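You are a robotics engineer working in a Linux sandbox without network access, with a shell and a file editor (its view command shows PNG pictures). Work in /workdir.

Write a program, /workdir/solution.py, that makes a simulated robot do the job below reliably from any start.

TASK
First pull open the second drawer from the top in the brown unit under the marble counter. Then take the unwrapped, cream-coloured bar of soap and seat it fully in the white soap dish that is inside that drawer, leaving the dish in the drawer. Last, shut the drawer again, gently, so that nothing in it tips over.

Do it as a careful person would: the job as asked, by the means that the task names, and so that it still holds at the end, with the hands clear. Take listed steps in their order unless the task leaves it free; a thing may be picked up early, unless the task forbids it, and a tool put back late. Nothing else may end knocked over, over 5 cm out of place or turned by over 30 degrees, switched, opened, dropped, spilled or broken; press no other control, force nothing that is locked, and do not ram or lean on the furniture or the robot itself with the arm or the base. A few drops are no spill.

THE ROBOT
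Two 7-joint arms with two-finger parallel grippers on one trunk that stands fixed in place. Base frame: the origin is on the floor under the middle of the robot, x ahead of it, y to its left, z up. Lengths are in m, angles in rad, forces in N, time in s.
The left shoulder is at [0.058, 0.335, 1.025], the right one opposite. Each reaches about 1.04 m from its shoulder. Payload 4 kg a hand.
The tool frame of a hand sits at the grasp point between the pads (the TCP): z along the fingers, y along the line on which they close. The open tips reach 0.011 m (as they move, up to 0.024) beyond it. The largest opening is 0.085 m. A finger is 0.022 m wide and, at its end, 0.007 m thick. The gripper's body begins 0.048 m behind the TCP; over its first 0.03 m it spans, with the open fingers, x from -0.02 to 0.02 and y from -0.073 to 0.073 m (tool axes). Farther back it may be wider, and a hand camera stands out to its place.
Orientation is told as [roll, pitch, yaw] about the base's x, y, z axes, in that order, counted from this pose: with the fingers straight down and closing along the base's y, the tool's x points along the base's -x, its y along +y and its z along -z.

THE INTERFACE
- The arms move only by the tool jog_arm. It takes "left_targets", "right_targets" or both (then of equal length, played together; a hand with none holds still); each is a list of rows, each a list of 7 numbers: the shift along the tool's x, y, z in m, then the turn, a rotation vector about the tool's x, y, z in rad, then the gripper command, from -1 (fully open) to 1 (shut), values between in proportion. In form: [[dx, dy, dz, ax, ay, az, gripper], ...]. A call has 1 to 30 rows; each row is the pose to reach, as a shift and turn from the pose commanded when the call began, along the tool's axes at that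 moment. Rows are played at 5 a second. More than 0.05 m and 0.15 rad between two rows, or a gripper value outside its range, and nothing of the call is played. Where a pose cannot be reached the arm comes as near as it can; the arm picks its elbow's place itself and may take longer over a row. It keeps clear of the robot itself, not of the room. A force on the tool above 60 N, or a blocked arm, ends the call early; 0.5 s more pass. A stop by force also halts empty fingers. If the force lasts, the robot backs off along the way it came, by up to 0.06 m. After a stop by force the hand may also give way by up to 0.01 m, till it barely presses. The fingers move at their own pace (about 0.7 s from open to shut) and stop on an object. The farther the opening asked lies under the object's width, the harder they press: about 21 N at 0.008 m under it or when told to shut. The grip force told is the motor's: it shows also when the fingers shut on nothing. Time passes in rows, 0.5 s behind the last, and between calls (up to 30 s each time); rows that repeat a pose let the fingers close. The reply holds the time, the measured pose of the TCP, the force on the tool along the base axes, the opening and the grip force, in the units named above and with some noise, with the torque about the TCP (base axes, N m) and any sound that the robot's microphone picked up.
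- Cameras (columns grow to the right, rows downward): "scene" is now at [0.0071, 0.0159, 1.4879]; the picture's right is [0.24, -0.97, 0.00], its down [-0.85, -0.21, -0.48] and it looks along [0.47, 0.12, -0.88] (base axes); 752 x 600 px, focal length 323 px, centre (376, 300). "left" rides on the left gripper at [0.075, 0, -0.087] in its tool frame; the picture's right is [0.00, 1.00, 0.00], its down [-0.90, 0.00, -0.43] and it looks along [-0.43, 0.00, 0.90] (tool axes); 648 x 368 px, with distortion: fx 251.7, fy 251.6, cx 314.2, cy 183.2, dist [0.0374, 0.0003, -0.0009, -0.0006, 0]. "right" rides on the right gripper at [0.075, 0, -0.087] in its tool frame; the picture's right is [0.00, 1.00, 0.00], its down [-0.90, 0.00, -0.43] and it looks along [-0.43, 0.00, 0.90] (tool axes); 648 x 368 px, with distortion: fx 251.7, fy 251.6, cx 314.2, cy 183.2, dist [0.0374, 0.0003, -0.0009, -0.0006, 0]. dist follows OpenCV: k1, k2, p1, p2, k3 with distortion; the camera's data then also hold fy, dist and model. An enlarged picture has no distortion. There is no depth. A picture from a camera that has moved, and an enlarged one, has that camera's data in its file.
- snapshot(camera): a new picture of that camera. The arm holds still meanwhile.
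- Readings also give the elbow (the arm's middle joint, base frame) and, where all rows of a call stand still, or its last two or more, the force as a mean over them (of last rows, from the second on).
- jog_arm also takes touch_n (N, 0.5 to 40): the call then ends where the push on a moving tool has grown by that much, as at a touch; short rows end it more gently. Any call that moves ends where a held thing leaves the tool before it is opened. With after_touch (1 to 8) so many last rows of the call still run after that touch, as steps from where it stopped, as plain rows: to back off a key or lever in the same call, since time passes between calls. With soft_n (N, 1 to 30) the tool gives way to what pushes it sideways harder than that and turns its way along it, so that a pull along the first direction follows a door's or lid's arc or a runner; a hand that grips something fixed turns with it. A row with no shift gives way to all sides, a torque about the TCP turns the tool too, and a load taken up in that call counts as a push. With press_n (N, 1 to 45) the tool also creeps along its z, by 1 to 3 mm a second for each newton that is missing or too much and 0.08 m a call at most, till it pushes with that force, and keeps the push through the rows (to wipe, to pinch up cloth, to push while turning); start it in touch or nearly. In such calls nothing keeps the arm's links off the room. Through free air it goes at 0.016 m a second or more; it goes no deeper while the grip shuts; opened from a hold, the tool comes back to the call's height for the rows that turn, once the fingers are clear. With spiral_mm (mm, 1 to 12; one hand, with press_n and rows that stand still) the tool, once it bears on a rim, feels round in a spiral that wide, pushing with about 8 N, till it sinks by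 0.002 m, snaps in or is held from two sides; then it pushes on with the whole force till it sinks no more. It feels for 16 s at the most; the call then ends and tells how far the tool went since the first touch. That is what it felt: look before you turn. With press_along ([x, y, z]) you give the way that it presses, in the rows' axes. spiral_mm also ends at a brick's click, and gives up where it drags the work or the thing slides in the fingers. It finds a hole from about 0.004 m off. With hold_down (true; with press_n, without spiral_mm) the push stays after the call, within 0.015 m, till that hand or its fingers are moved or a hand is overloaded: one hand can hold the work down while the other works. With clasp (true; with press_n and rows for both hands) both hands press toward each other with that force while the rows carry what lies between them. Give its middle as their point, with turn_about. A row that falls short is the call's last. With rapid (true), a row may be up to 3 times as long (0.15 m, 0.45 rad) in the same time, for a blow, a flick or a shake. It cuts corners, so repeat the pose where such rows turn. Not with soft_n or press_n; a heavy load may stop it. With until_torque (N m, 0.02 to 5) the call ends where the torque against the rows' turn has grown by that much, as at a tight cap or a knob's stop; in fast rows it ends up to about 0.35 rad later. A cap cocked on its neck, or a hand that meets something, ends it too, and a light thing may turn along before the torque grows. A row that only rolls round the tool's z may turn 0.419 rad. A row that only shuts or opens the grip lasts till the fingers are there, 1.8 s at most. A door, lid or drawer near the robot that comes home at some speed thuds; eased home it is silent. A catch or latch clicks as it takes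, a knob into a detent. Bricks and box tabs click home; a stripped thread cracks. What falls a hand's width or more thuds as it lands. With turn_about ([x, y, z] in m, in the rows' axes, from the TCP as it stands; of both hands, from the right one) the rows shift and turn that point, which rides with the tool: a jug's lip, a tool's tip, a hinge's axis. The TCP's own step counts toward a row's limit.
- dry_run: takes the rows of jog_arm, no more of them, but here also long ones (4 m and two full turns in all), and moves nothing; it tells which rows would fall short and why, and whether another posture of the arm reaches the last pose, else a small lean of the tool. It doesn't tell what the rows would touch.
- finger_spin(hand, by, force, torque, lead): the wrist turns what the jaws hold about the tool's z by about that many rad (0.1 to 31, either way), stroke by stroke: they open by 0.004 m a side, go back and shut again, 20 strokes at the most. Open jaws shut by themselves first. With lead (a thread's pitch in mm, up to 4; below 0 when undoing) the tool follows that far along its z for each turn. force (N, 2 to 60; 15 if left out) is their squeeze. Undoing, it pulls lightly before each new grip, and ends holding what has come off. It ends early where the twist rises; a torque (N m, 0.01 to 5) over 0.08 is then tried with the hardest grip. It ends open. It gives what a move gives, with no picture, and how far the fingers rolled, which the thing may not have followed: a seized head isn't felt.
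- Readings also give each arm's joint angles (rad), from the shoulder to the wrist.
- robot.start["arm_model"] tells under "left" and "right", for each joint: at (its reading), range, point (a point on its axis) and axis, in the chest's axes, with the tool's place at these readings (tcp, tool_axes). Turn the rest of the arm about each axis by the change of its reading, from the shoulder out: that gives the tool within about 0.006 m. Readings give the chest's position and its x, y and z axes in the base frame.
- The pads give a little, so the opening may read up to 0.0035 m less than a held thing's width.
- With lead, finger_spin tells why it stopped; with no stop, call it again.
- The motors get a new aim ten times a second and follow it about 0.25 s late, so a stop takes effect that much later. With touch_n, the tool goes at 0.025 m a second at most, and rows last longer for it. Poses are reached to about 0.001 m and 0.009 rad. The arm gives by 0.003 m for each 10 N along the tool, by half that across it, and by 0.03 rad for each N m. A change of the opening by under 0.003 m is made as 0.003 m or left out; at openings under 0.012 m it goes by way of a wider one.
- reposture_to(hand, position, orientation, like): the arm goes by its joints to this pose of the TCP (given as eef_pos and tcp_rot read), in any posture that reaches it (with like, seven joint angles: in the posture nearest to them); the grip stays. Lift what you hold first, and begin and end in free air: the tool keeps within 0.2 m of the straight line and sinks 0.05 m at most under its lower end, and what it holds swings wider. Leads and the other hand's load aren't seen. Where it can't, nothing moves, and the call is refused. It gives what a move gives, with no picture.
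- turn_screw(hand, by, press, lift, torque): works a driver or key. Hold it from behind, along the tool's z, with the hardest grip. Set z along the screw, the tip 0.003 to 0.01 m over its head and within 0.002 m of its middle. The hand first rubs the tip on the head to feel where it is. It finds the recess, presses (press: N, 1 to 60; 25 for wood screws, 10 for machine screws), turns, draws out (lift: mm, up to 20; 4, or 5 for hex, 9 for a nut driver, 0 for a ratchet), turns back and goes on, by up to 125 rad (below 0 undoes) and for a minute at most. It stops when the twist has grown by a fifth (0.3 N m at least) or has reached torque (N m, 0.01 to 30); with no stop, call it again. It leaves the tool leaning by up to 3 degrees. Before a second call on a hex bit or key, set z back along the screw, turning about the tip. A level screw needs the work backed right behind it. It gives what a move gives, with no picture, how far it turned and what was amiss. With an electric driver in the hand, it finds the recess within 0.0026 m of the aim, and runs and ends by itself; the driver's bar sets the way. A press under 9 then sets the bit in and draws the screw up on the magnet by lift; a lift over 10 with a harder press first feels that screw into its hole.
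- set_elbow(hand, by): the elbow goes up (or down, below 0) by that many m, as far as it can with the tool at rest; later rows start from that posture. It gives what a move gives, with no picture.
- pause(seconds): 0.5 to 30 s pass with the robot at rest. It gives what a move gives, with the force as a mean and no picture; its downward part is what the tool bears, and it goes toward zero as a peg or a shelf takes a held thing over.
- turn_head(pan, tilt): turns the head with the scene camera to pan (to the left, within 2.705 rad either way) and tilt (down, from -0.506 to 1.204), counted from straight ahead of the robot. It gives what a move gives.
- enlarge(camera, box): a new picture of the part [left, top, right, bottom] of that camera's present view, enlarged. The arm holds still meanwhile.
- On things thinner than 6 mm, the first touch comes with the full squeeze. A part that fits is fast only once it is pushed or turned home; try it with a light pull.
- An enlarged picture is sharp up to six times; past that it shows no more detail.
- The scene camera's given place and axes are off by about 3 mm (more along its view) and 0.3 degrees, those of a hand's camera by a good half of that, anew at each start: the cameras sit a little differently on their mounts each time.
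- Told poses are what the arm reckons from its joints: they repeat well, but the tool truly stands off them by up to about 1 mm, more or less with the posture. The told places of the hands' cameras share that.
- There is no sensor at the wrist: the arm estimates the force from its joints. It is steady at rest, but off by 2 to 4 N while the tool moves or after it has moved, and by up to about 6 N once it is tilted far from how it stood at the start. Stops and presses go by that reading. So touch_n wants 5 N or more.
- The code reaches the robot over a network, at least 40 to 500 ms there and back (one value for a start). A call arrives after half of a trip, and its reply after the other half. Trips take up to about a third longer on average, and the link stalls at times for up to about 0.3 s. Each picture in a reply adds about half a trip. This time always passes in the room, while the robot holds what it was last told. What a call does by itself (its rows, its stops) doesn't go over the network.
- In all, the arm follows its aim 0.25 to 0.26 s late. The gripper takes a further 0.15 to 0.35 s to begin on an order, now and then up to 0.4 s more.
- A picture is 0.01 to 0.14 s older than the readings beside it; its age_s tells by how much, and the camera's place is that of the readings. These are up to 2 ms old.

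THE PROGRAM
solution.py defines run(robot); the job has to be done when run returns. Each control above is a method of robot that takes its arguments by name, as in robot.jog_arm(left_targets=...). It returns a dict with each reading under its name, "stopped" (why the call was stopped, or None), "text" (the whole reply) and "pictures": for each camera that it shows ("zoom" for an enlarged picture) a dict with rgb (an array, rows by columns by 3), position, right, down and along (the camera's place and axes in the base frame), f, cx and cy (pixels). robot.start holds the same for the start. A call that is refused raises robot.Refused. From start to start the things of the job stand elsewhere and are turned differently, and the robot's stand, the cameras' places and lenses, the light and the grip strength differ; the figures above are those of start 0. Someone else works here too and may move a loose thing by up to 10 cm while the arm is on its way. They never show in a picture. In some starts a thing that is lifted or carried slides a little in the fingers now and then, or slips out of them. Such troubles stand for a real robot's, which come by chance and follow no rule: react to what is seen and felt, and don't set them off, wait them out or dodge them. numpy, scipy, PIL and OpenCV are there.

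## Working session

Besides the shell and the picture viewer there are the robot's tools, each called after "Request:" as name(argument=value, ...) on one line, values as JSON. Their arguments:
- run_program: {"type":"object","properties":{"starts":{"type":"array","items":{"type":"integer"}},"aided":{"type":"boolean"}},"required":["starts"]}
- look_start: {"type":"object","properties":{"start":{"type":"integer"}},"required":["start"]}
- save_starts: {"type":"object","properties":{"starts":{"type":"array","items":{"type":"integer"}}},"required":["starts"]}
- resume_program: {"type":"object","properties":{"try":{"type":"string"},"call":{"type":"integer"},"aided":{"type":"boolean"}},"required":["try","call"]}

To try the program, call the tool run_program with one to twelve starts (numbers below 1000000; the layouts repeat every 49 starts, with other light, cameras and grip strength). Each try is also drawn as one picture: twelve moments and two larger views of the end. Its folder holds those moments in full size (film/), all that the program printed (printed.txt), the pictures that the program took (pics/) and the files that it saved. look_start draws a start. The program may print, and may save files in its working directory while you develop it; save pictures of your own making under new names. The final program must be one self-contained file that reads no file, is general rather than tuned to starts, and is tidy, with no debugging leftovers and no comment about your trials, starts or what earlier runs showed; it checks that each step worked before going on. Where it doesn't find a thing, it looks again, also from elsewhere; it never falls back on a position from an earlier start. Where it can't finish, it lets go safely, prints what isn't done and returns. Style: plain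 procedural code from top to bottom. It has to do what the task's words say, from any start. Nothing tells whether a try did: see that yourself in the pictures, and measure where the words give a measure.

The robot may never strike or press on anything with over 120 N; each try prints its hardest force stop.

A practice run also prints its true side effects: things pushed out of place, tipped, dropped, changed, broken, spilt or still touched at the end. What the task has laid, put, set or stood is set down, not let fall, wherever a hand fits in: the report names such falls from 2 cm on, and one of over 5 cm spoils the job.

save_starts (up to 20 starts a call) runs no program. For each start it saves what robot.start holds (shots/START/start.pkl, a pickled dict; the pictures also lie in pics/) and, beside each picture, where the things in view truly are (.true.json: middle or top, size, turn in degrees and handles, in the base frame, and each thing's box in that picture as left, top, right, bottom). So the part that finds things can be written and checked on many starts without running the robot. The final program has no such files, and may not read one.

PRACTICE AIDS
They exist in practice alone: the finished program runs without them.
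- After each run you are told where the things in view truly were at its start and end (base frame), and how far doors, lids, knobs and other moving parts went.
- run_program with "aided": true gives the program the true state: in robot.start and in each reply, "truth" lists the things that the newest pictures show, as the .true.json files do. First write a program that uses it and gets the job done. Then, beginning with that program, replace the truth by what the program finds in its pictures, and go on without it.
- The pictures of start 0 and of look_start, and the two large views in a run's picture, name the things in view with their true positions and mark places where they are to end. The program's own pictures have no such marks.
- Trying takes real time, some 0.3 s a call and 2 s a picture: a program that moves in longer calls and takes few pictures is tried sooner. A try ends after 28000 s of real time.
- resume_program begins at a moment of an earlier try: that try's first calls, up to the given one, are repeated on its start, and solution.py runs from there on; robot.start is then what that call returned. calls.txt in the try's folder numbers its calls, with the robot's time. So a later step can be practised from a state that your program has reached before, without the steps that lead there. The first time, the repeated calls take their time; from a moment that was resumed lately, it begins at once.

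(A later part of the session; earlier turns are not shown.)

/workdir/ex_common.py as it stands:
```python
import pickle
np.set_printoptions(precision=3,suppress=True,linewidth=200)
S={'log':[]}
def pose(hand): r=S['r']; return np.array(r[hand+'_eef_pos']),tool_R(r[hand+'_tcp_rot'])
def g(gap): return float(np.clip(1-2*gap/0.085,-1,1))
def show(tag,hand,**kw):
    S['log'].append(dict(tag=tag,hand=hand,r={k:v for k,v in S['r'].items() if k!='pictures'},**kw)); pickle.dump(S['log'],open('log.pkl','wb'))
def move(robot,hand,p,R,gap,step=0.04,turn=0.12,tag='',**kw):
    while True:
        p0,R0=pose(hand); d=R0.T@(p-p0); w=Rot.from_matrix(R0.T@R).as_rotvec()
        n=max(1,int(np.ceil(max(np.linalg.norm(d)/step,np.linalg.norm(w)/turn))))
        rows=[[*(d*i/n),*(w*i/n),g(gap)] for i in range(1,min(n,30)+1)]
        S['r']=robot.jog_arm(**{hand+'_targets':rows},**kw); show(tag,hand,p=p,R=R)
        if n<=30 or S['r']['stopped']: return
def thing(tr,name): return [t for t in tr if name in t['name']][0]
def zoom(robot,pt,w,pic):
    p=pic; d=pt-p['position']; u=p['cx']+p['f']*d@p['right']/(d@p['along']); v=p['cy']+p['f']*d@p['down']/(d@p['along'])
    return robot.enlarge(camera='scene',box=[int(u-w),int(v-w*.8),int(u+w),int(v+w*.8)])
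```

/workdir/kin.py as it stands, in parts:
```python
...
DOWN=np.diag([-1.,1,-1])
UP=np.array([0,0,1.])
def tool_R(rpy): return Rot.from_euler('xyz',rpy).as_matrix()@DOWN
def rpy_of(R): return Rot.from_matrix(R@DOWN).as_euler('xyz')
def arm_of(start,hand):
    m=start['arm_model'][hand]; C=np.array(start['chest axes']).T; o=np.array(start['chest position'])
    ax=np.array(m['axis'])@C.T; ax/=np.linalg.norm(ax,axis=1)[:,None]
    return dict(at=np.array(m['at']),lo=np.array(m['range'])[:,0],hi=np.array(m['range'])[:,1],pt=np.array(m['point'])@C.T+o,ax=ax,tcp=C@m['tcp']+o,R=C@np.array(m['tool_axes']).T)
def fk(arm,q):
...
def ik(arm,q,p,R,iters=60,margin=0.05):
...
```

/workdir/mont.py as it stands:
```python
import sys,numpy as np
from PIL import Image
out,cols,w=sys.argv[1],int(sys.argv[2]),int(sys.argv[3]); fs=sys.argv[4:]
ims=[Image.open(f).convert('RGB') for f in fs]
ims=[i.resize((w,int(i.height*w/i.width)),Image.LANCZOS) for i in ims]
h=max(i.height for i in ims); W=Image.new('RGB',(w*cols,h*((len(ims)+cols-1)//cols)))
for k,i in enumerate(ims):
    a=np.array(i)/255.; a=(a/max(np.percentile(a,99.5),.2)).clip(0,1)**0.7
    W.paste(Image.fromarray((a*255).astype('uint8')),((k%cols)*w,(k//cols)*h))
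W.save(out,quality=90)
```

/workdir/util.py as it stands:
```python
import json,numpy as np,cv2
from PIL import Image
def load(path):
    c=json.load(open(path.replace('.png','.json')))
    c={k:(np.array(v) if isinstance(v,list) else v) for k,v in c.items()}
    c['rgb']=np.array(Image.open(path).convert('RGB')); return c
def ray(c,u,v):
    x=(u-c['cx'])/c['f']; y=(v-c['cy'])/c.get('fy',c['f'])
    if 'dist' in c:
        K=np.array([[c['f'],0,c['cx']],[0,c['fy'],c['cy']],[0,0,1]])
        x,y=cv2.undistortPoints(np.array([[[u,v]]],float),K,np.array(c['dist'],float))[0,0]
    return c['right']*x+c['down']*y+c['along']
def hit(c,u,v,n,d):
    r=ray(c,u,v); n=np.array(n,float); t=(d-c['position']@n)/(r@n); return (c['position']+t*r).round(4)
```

```bash
cd /workdir; cat > ex2.py <<'E'
def repo(robot,hand,p,R,tag,near=None):
    arm=arm_of(robot.start,hand); q0=np.array(S['r'][hand+'_joint angles'])
    rng=np.random.default_rng(0)
    q,e=ik(arm,np.clip(q0+rng.normal(0,1.0,(200,7)),arm['lo'],arm['hi']),p,R,80,0.2); q=q[e<1e-3]
    q=q[np.argmin(((q-q0)**2*[4,4,4,2,1,1,.2]).sum(1))]
    t0=S['r']['clock']
    try:
        S['r']=robot.reposture_to(hand=hand,position=list(p),orientation=list(rpy_of(R)),like=list(q))
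        print(tag,'dt',round(S['r']['clock']-t0,1),'from',q0,'want',q,'got',np.array(S['r'][hand+'_joint angles']),'err',(pose(hand)[0]-p)*1000,Rot.from_matrix(R.T@pose(hand)[1]).as_rotvec(),'fk',(fk(arm,S['r'][hand+'_joint angles'])[0]-pose(hand)[0])*1000,[ (k,v) for k,v in S['r'].items() if k not in S['keys']])
    except robot.Refused as ex: print(tag,'refused',ex)
def Rz(a): return Rot.from_rotvec([0,0,a]).as_matrix()
def run(robot):
    s=robot.start; S['r']=s; S['keys']=set(s)
    repo(robot,'left',np.array([0.4,0.45,1.0]),DOWN,'l1')
    repo(robot,'right',np.array([0.55,-0.15,0.9]),Rz(np.pi)@DOWN,'r1')
    robot.snapshot(camera='right')
    repo(robot,'right',np.array([0.45,-0.15,0.75]),Rot.from_rotvec([0,0.4,0]).as_matrix()@Rz(np.pi)@DOWN,'r2')
    robot.snapshot(camera='right')
    S['r']=robot.turn_head(pan=0,tilt=0.8)
    pic=robot.snapshot(camera='scene')['pictures']['scene']
    for side,R in (('a',np.array([[0,1,0],[0.7071,0,0.7071],[0.7071,0,-0.7071]]).T),):
        pass
    z=np.array([0,1.,0]); view=np.array([0.7071,0,-0.7071])
    for tag,x in (('face',-view),('side',np.cross(z,view))):
        R=np.stack([x,np.cross(z,x),z],1)
        repo(robot,'right',np.array([0.5,0.1,1.0]),R,tag)
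        zoom(robot,np.array([0.5,-0.0,1.0]),90,pic)
        if tag=='face':
            move(robot,'right',*pose('right'),0.012); move(robot,'right',*pose('right'),0.012); zoom(robot,np.array([0.5,-0.0,1.0]),90,pic)
            move(robot,'right',*pose('right'),0.057); move(robot,'right',*pose('right'),0.057); zoom(robot,np.array([0.5,-0.0,1.0]),90,pic)
E
cat kin.py ex_common.py ex2.py > solution.py
```

```text
(no output)
```

Request:
run_program(starts=[2])

```text
start 2: the program ran to its end; ended at 42 s after 17 calls; force stops 0; side effects: none; picture: runs/007_start2/film.png
truly, at the start (base frame, m): second vanity drawer middle [0.941, 0.187, 0.538], slid to 0.0 (shut 0.0, open 0.575); bar of soap middle [0.912, 0.075, 0.763], turned 153.0 degrees
truly, at the end (base frame, m): second vanity drawer middle [0.941, 0.187, 0.538], slid to 0.0 (shut 0.0, open 0.575); bar of soap middle [0.912, 0.075, 0.763], turned 153.0 degrees
truly, parts that move: second vanity drawer slides from 0 (shut) to 575 (open) mm: 0 at the start, 0 to 0 on the way, 0 at the end
l1 dt 3.8 from [-0.201  0.469 -0.707  1.48   0.309  1.306  2.608] want [-1.292  0.558 -1.441  1.79   0.574  1.316  2.854] got [-1.293  0.559 -1.442  1.791  0.574  1.318  2.854] err [-0.5  0.6  0.1] [-0.001  0.002  0.   ] fk [[-0.169 -0.227 -0.336]] []
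r1 dt 11.0 from [-0.37   0.49  -0.908  1.522  0.393  1.321  2.564] want [-0.083  0.777 -0.797  1.434  0.575  1.173 -0.794] got [-0.091  0.784 -0.817  1.433  0.588  1.18  -0.805] err [0.1 0.4 0.2] [ 0.    -0.001  0.002] fk [[-0.845  0.447 -0.198]] []
r2 dt 2.6 from [-0.091  0.784 -0.817  1.433  0.588  1.18  -0.805] want [-0.056  1.087 -0.736  1.486  0.5    1.171 -0.775] got [-0.056  1.086 -0.733  1.489  0.496  1.168 -0.77 ] err [ 0.   0.4 -0.1] [ 0.003 -0.    -0.001] fk [[-0.985 -0.438 -0.122]] []
face dt 7.7 from [-0.056  1.086 -0.733  1.489  0.496  1.166 -0.77 ] want [-0.234  1.109 -0.814  1.809 -1.501  0.84  -2.695] got [-0.225  1.1   -0.798  1.808 -1.51   0.853 -2.698] err [ 0.2  0.3 -0.3] [ 0.    -0.001  0.004] fk [[0.028 0.189 0.294]] []
side dt 6.4 from [-0.225  1.1   -0.798  1.808 -1.51   0.853 -2.698] want [-0.213  1.089 -0.773  1.809 -1.522  0.878 -1.122] got [-0.216  1.094 -0.78   1.806 -1.515  0.874 -1.124] err [-0.1  0.4  0. ] [-0.005  0.    -0.002] fk [[-0.045 -0.04   0.458]] []
```

```bash
cd /workdir; ls runs/007_start2/pics/*.png | tr '\n' ' '; python mont.py pics/a.jpg 2 648 $(ls runs/007_start2/pics/*_right.png | tail -n +2);  python mont.py pics/b.jpg 2 752 $(ls runs/007_start2/pics/*_zoom.png)
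```

```text
runs/007_start2/pics/000_left.png runs/007_start2/pics/000_right.png runs/007_start2/pics/000_scene.png runs/007_start2/pics/004_right.png runs/007_start2/pics/006_right.png runs/007_start2/pics/008_scene.png runs/007_start2/pics/011_zoom.png runs/007_start2/pics/014_zoom.png runs/007_start2/pics/018_zoom.png runs/007_start2/pics/021_zoom.png 
```

View /workdir/pics/a.jpg

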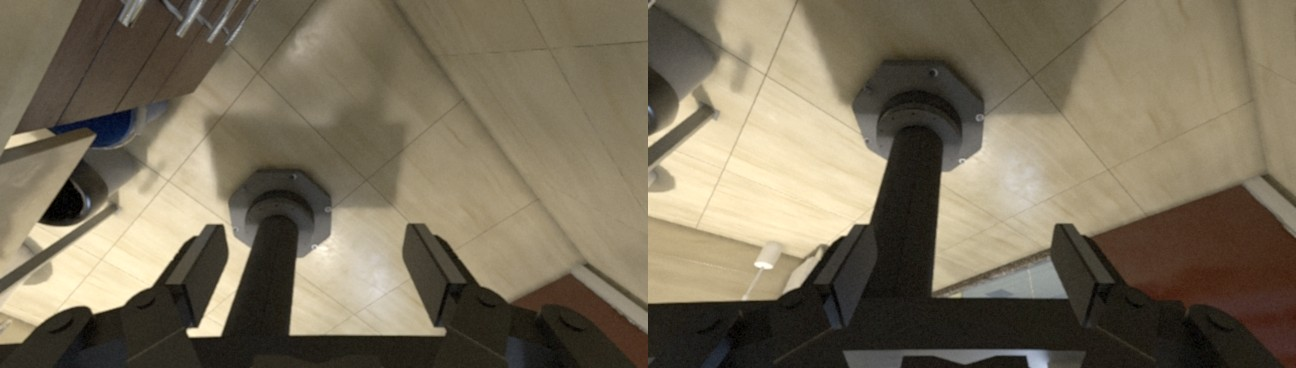

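View /workdir/pics/b.jpg

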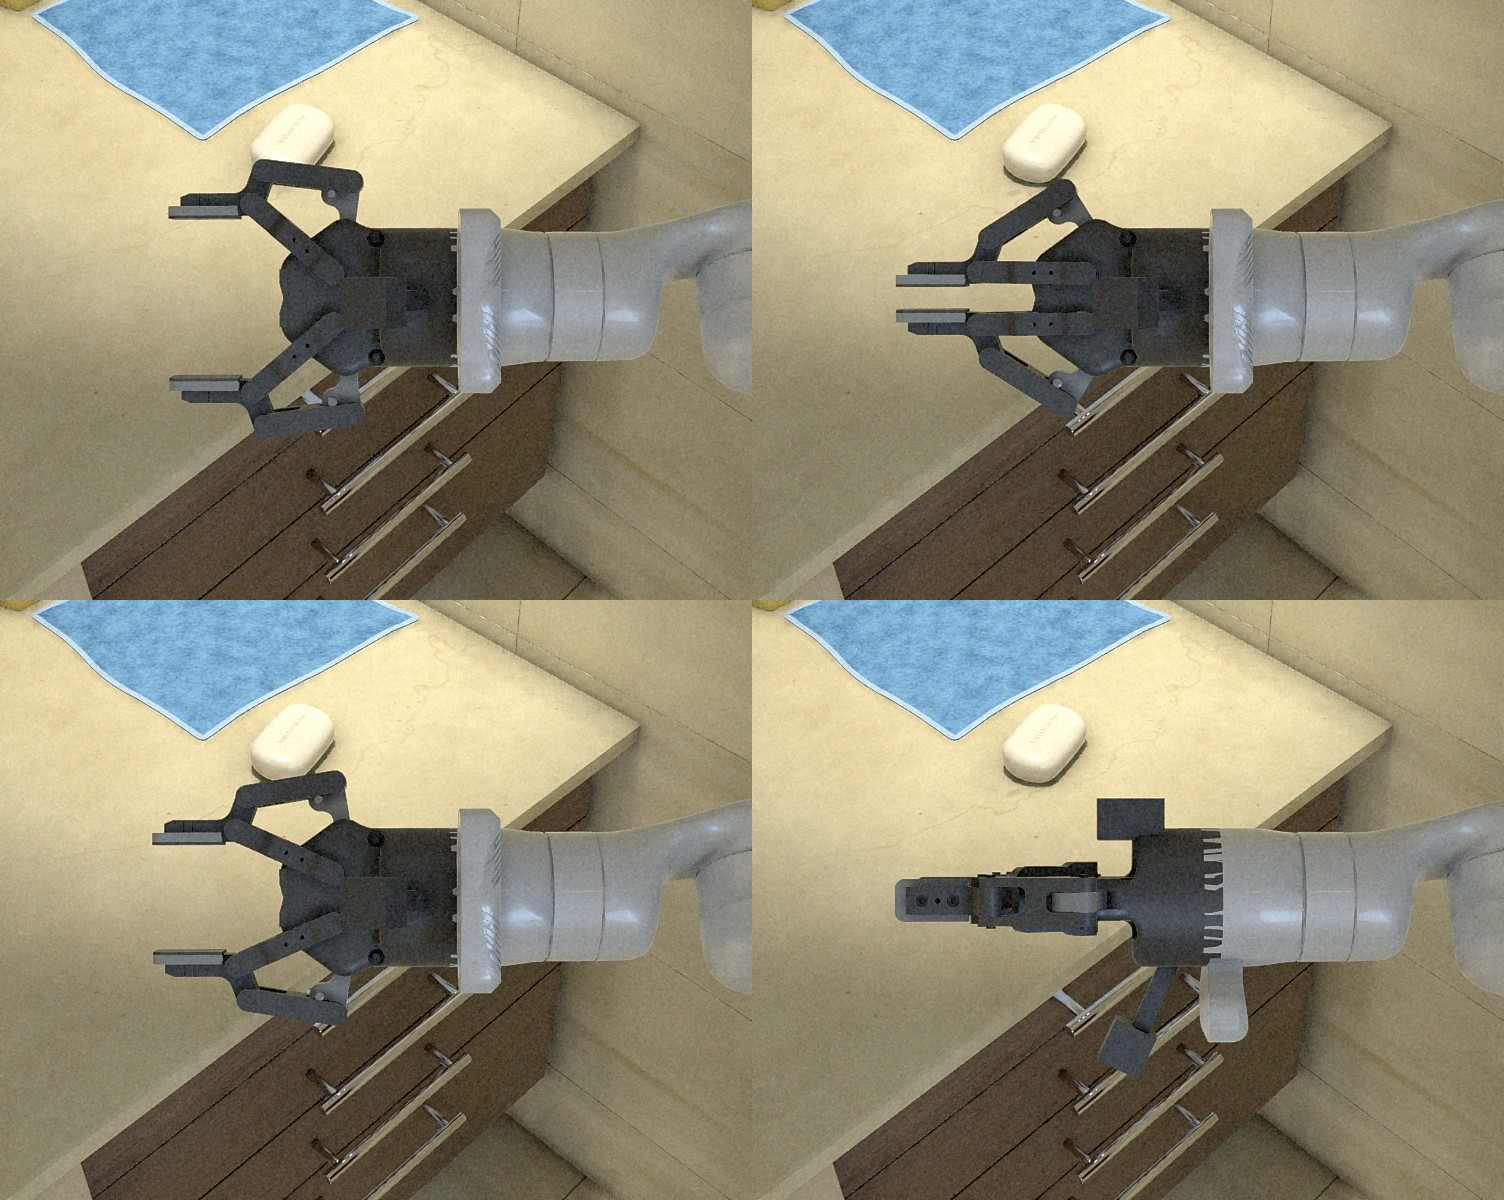

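```bash
cd /workdir; python - <<'E'
import pickle,glob
from kin import *
from util import *
from scipy.spatial.transform import Slerp
np.set_printoptions(precision=2,suppress=True,linewidth=200)
for s in (2,8,9,22,33,1):
    L=pickle.load(open(f'runs/006_start{s}/log.pkl','rb')); arm=arm_of(L[0]['r'],'right'); prev=L[0]['r']
    out=[]
    for e in L[1:]:
        r=e['r']
        if e['hand']!='right' or e['tag']=='zoom': continue
        q=np.array(prev['right_joint angles']); p0=np.array(prev['right_eef_pos']);p1=np.array(r['right_eef_pos'])
        sl=Slerp([0,1],Rot.from_matrix([tool_R(prev['right_tcp_rot']),tool_R(r['right_tcp_rot'])]))
        for t in np.linspace(0,1,20): q,_=ik(arm,q,p0+(p1-p0)*t,sl(t).as_matrix(),3,0)
        if e['tag'] in('a','pre','pre2','pull0.1','pull0.2','pull0.33'): out.append(f"{e['tag']}:{np.abs(q[0]-r['right_joint angles']).max():.2f}/{np.linalg.norm(fk(arm,q)[2][0,3]-r['right_elbow']):.3f}")
        prev=r
    print(s,*out, np.array(prev['right_joint angles']))
c=load('shots/17/pics/000_scene.png')
print('plate',[hit(c,*p,[0,0,1],0.896) for p in [(110,426),(592,435),(38,573),(636,583)]])
c=load('runs/005_start0/pics/027_scene.png')
print('plate',[hit(c,*p,[0,0,1],0.896) for p in [(214,353),(153,466),(620,457)]])
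inw=np.array([1,1,0])/2**.5; lf=np.cross(UP,inw); H=np.array([0.661,0.049,0])
U=lambda p:np.array([(p-H)@inw,(p-H)@lf,p[2]]).round(3).tolist()
print('back corner',U(hit(c,388,88,[0,0,1],0.748)),'bottles',[U(hit(c,*p,[0,0,1],0.748)) for p in [(263,131),(293,121),(341,126),(366,113),(392,108),(90,203),(375,172),(444,146),(3,430),(225,225),(150,258)]])
c=load('runs/005_start0/pics/028_zoom.png'); H=np.array([0.389,-0.223,0])
for z in (0.59,0.6,0.607): print('front top',z,[U(hit(c,*p,[0,0,1],z)) for p in [(170,574),(738,227),(750,233),(183,592)]],'side',[U(hit(c,*p,[0,0,1],z)) for p in [(196,553),(689,255),(480,35)]])
print('floor corners',[U(hit(c,*p,[0,0,1],0.53)) for p in [(204,540),(652,268),(35,270),(470,75)]])
E
```

```text
2 a:0.00/0.001 pre:0.11/0.025 pre2:0.01/0.002 pull0.1:0.00/0.001 pull0.2:0.00/0.001 pull0.33:0.00/0.000 [-0.41  1.54 -0.07  2.05  0.87 -1.05  2.09]
8 a:0.03/0.004 pre:0.01/0.002 pre2:0.02/0.002 pull0.1:0.01/0.003 pull0.2:0.00/0.001 pull0.33:0.02/0.006 [ 0.63  1.57 -0.13  2.08  0.03 -1.37  1.77]
9 a:0.05/0.010 pre:0.01/0.001 pre2:0.02/0.001 pull0.1:0.06/0.008 pull0.2:0.02/0.005 pull0.33:0.01/0.002 [ 0.39  1.53 -0.23  1.94  0.15 -1.13  1.93]
22 a:0.01/0.001 pre:0.09/0.017 pre2:0.01/0.003 pull0.1:0.02/0.005 pull0.2:0.01/0.003 pull0.33:0.00/0.002 [ 0.14  1.55 -0.03  2.07  0.48 -1.27  1.89]
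33 a:0.00/0.001 pre:0.02/0.003 pre2:0.02/0.002 pull0.1:0.02/0.003 pull0.2:0.00/0.002 pull0.33:0.01/0.002 [-0.38  1.54 -0.19  1.98  0.8  -0.93  2.09]
1 a:0.00/0.001 pre:0.34/0.090 pre2:0.01/0.002 pull0.1:0.01/0.002 pull0.2:0.00/0.001 pull0.33:0.53/0.171 [ 0.1   1.84 -0.18  2.32  0.4  -1.68  2.26]
plate [array([0.13, 0.47, 0.9 ]), array([ 0.13, -0.37,  0.9 ]), array([-0.07,  0.48,  0.9 ]), array([-0.06, -0.36,  0.9 ])]
plate [array([0.13, 0.37, 0.9 ]), array([-0.07,  0.37,  0.9 ]), array([ 0.13, -0.37,  0.9 ])]
back corner [0.682, -0.316, 0.748] bottles [[0.679, 0.225, 0.748], [0.678, 0.106, 0.748], [0.559, -0.034, 0.748], [0.581, -0.154, 0.748], [0.557, -0.256, 0.748], [0.617, 0.821, 0.748], [0.281, -0.015, 0.748], [0.271, -0.293, 0.748], [-0.001, 1.079, 0.748], [0.313, 0.488, 0.748], [0.303, 0.708, 0.748]]
front top 0.59 [[0.061, 0.309, 0.59], [0.061, -0.323, 0.59], [0.05, -0.328, 0.59], [0.043, 0.307, 0.59]] side [[0.064, 0.282, 0.59], [0.062, -0.262, 0.59], [0.368, -0.264, 0.59]]
front top 0.6 [[0.059, 0.31, 0.6], [0.059, -0.315, 0.6], [0.049, -0.32, 0.6], [0.042, 0.309, 0.6]] side [[0.062, 0.283, 0.6], [0.06, -0.254, 0.6], [0.363, -0.256, 0.6]]
front top 0.607 [[0.058, 0.311, 0.607], [0.058, -0.309, 0.607], [0.047, -0.314, 0.607], [0.041, 0.31, 0.607]] side [[0.061, 0.285, 0.607], [0.059, -0.248, 0.607], [0.359, -0.25, 0.607]]
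floor corners [[0.081, 0.259, 0.53], [0.081, -0.266, 0.53], [0.392, 0.258, 0.53], [0.361, -0.265, 0.53]]
```

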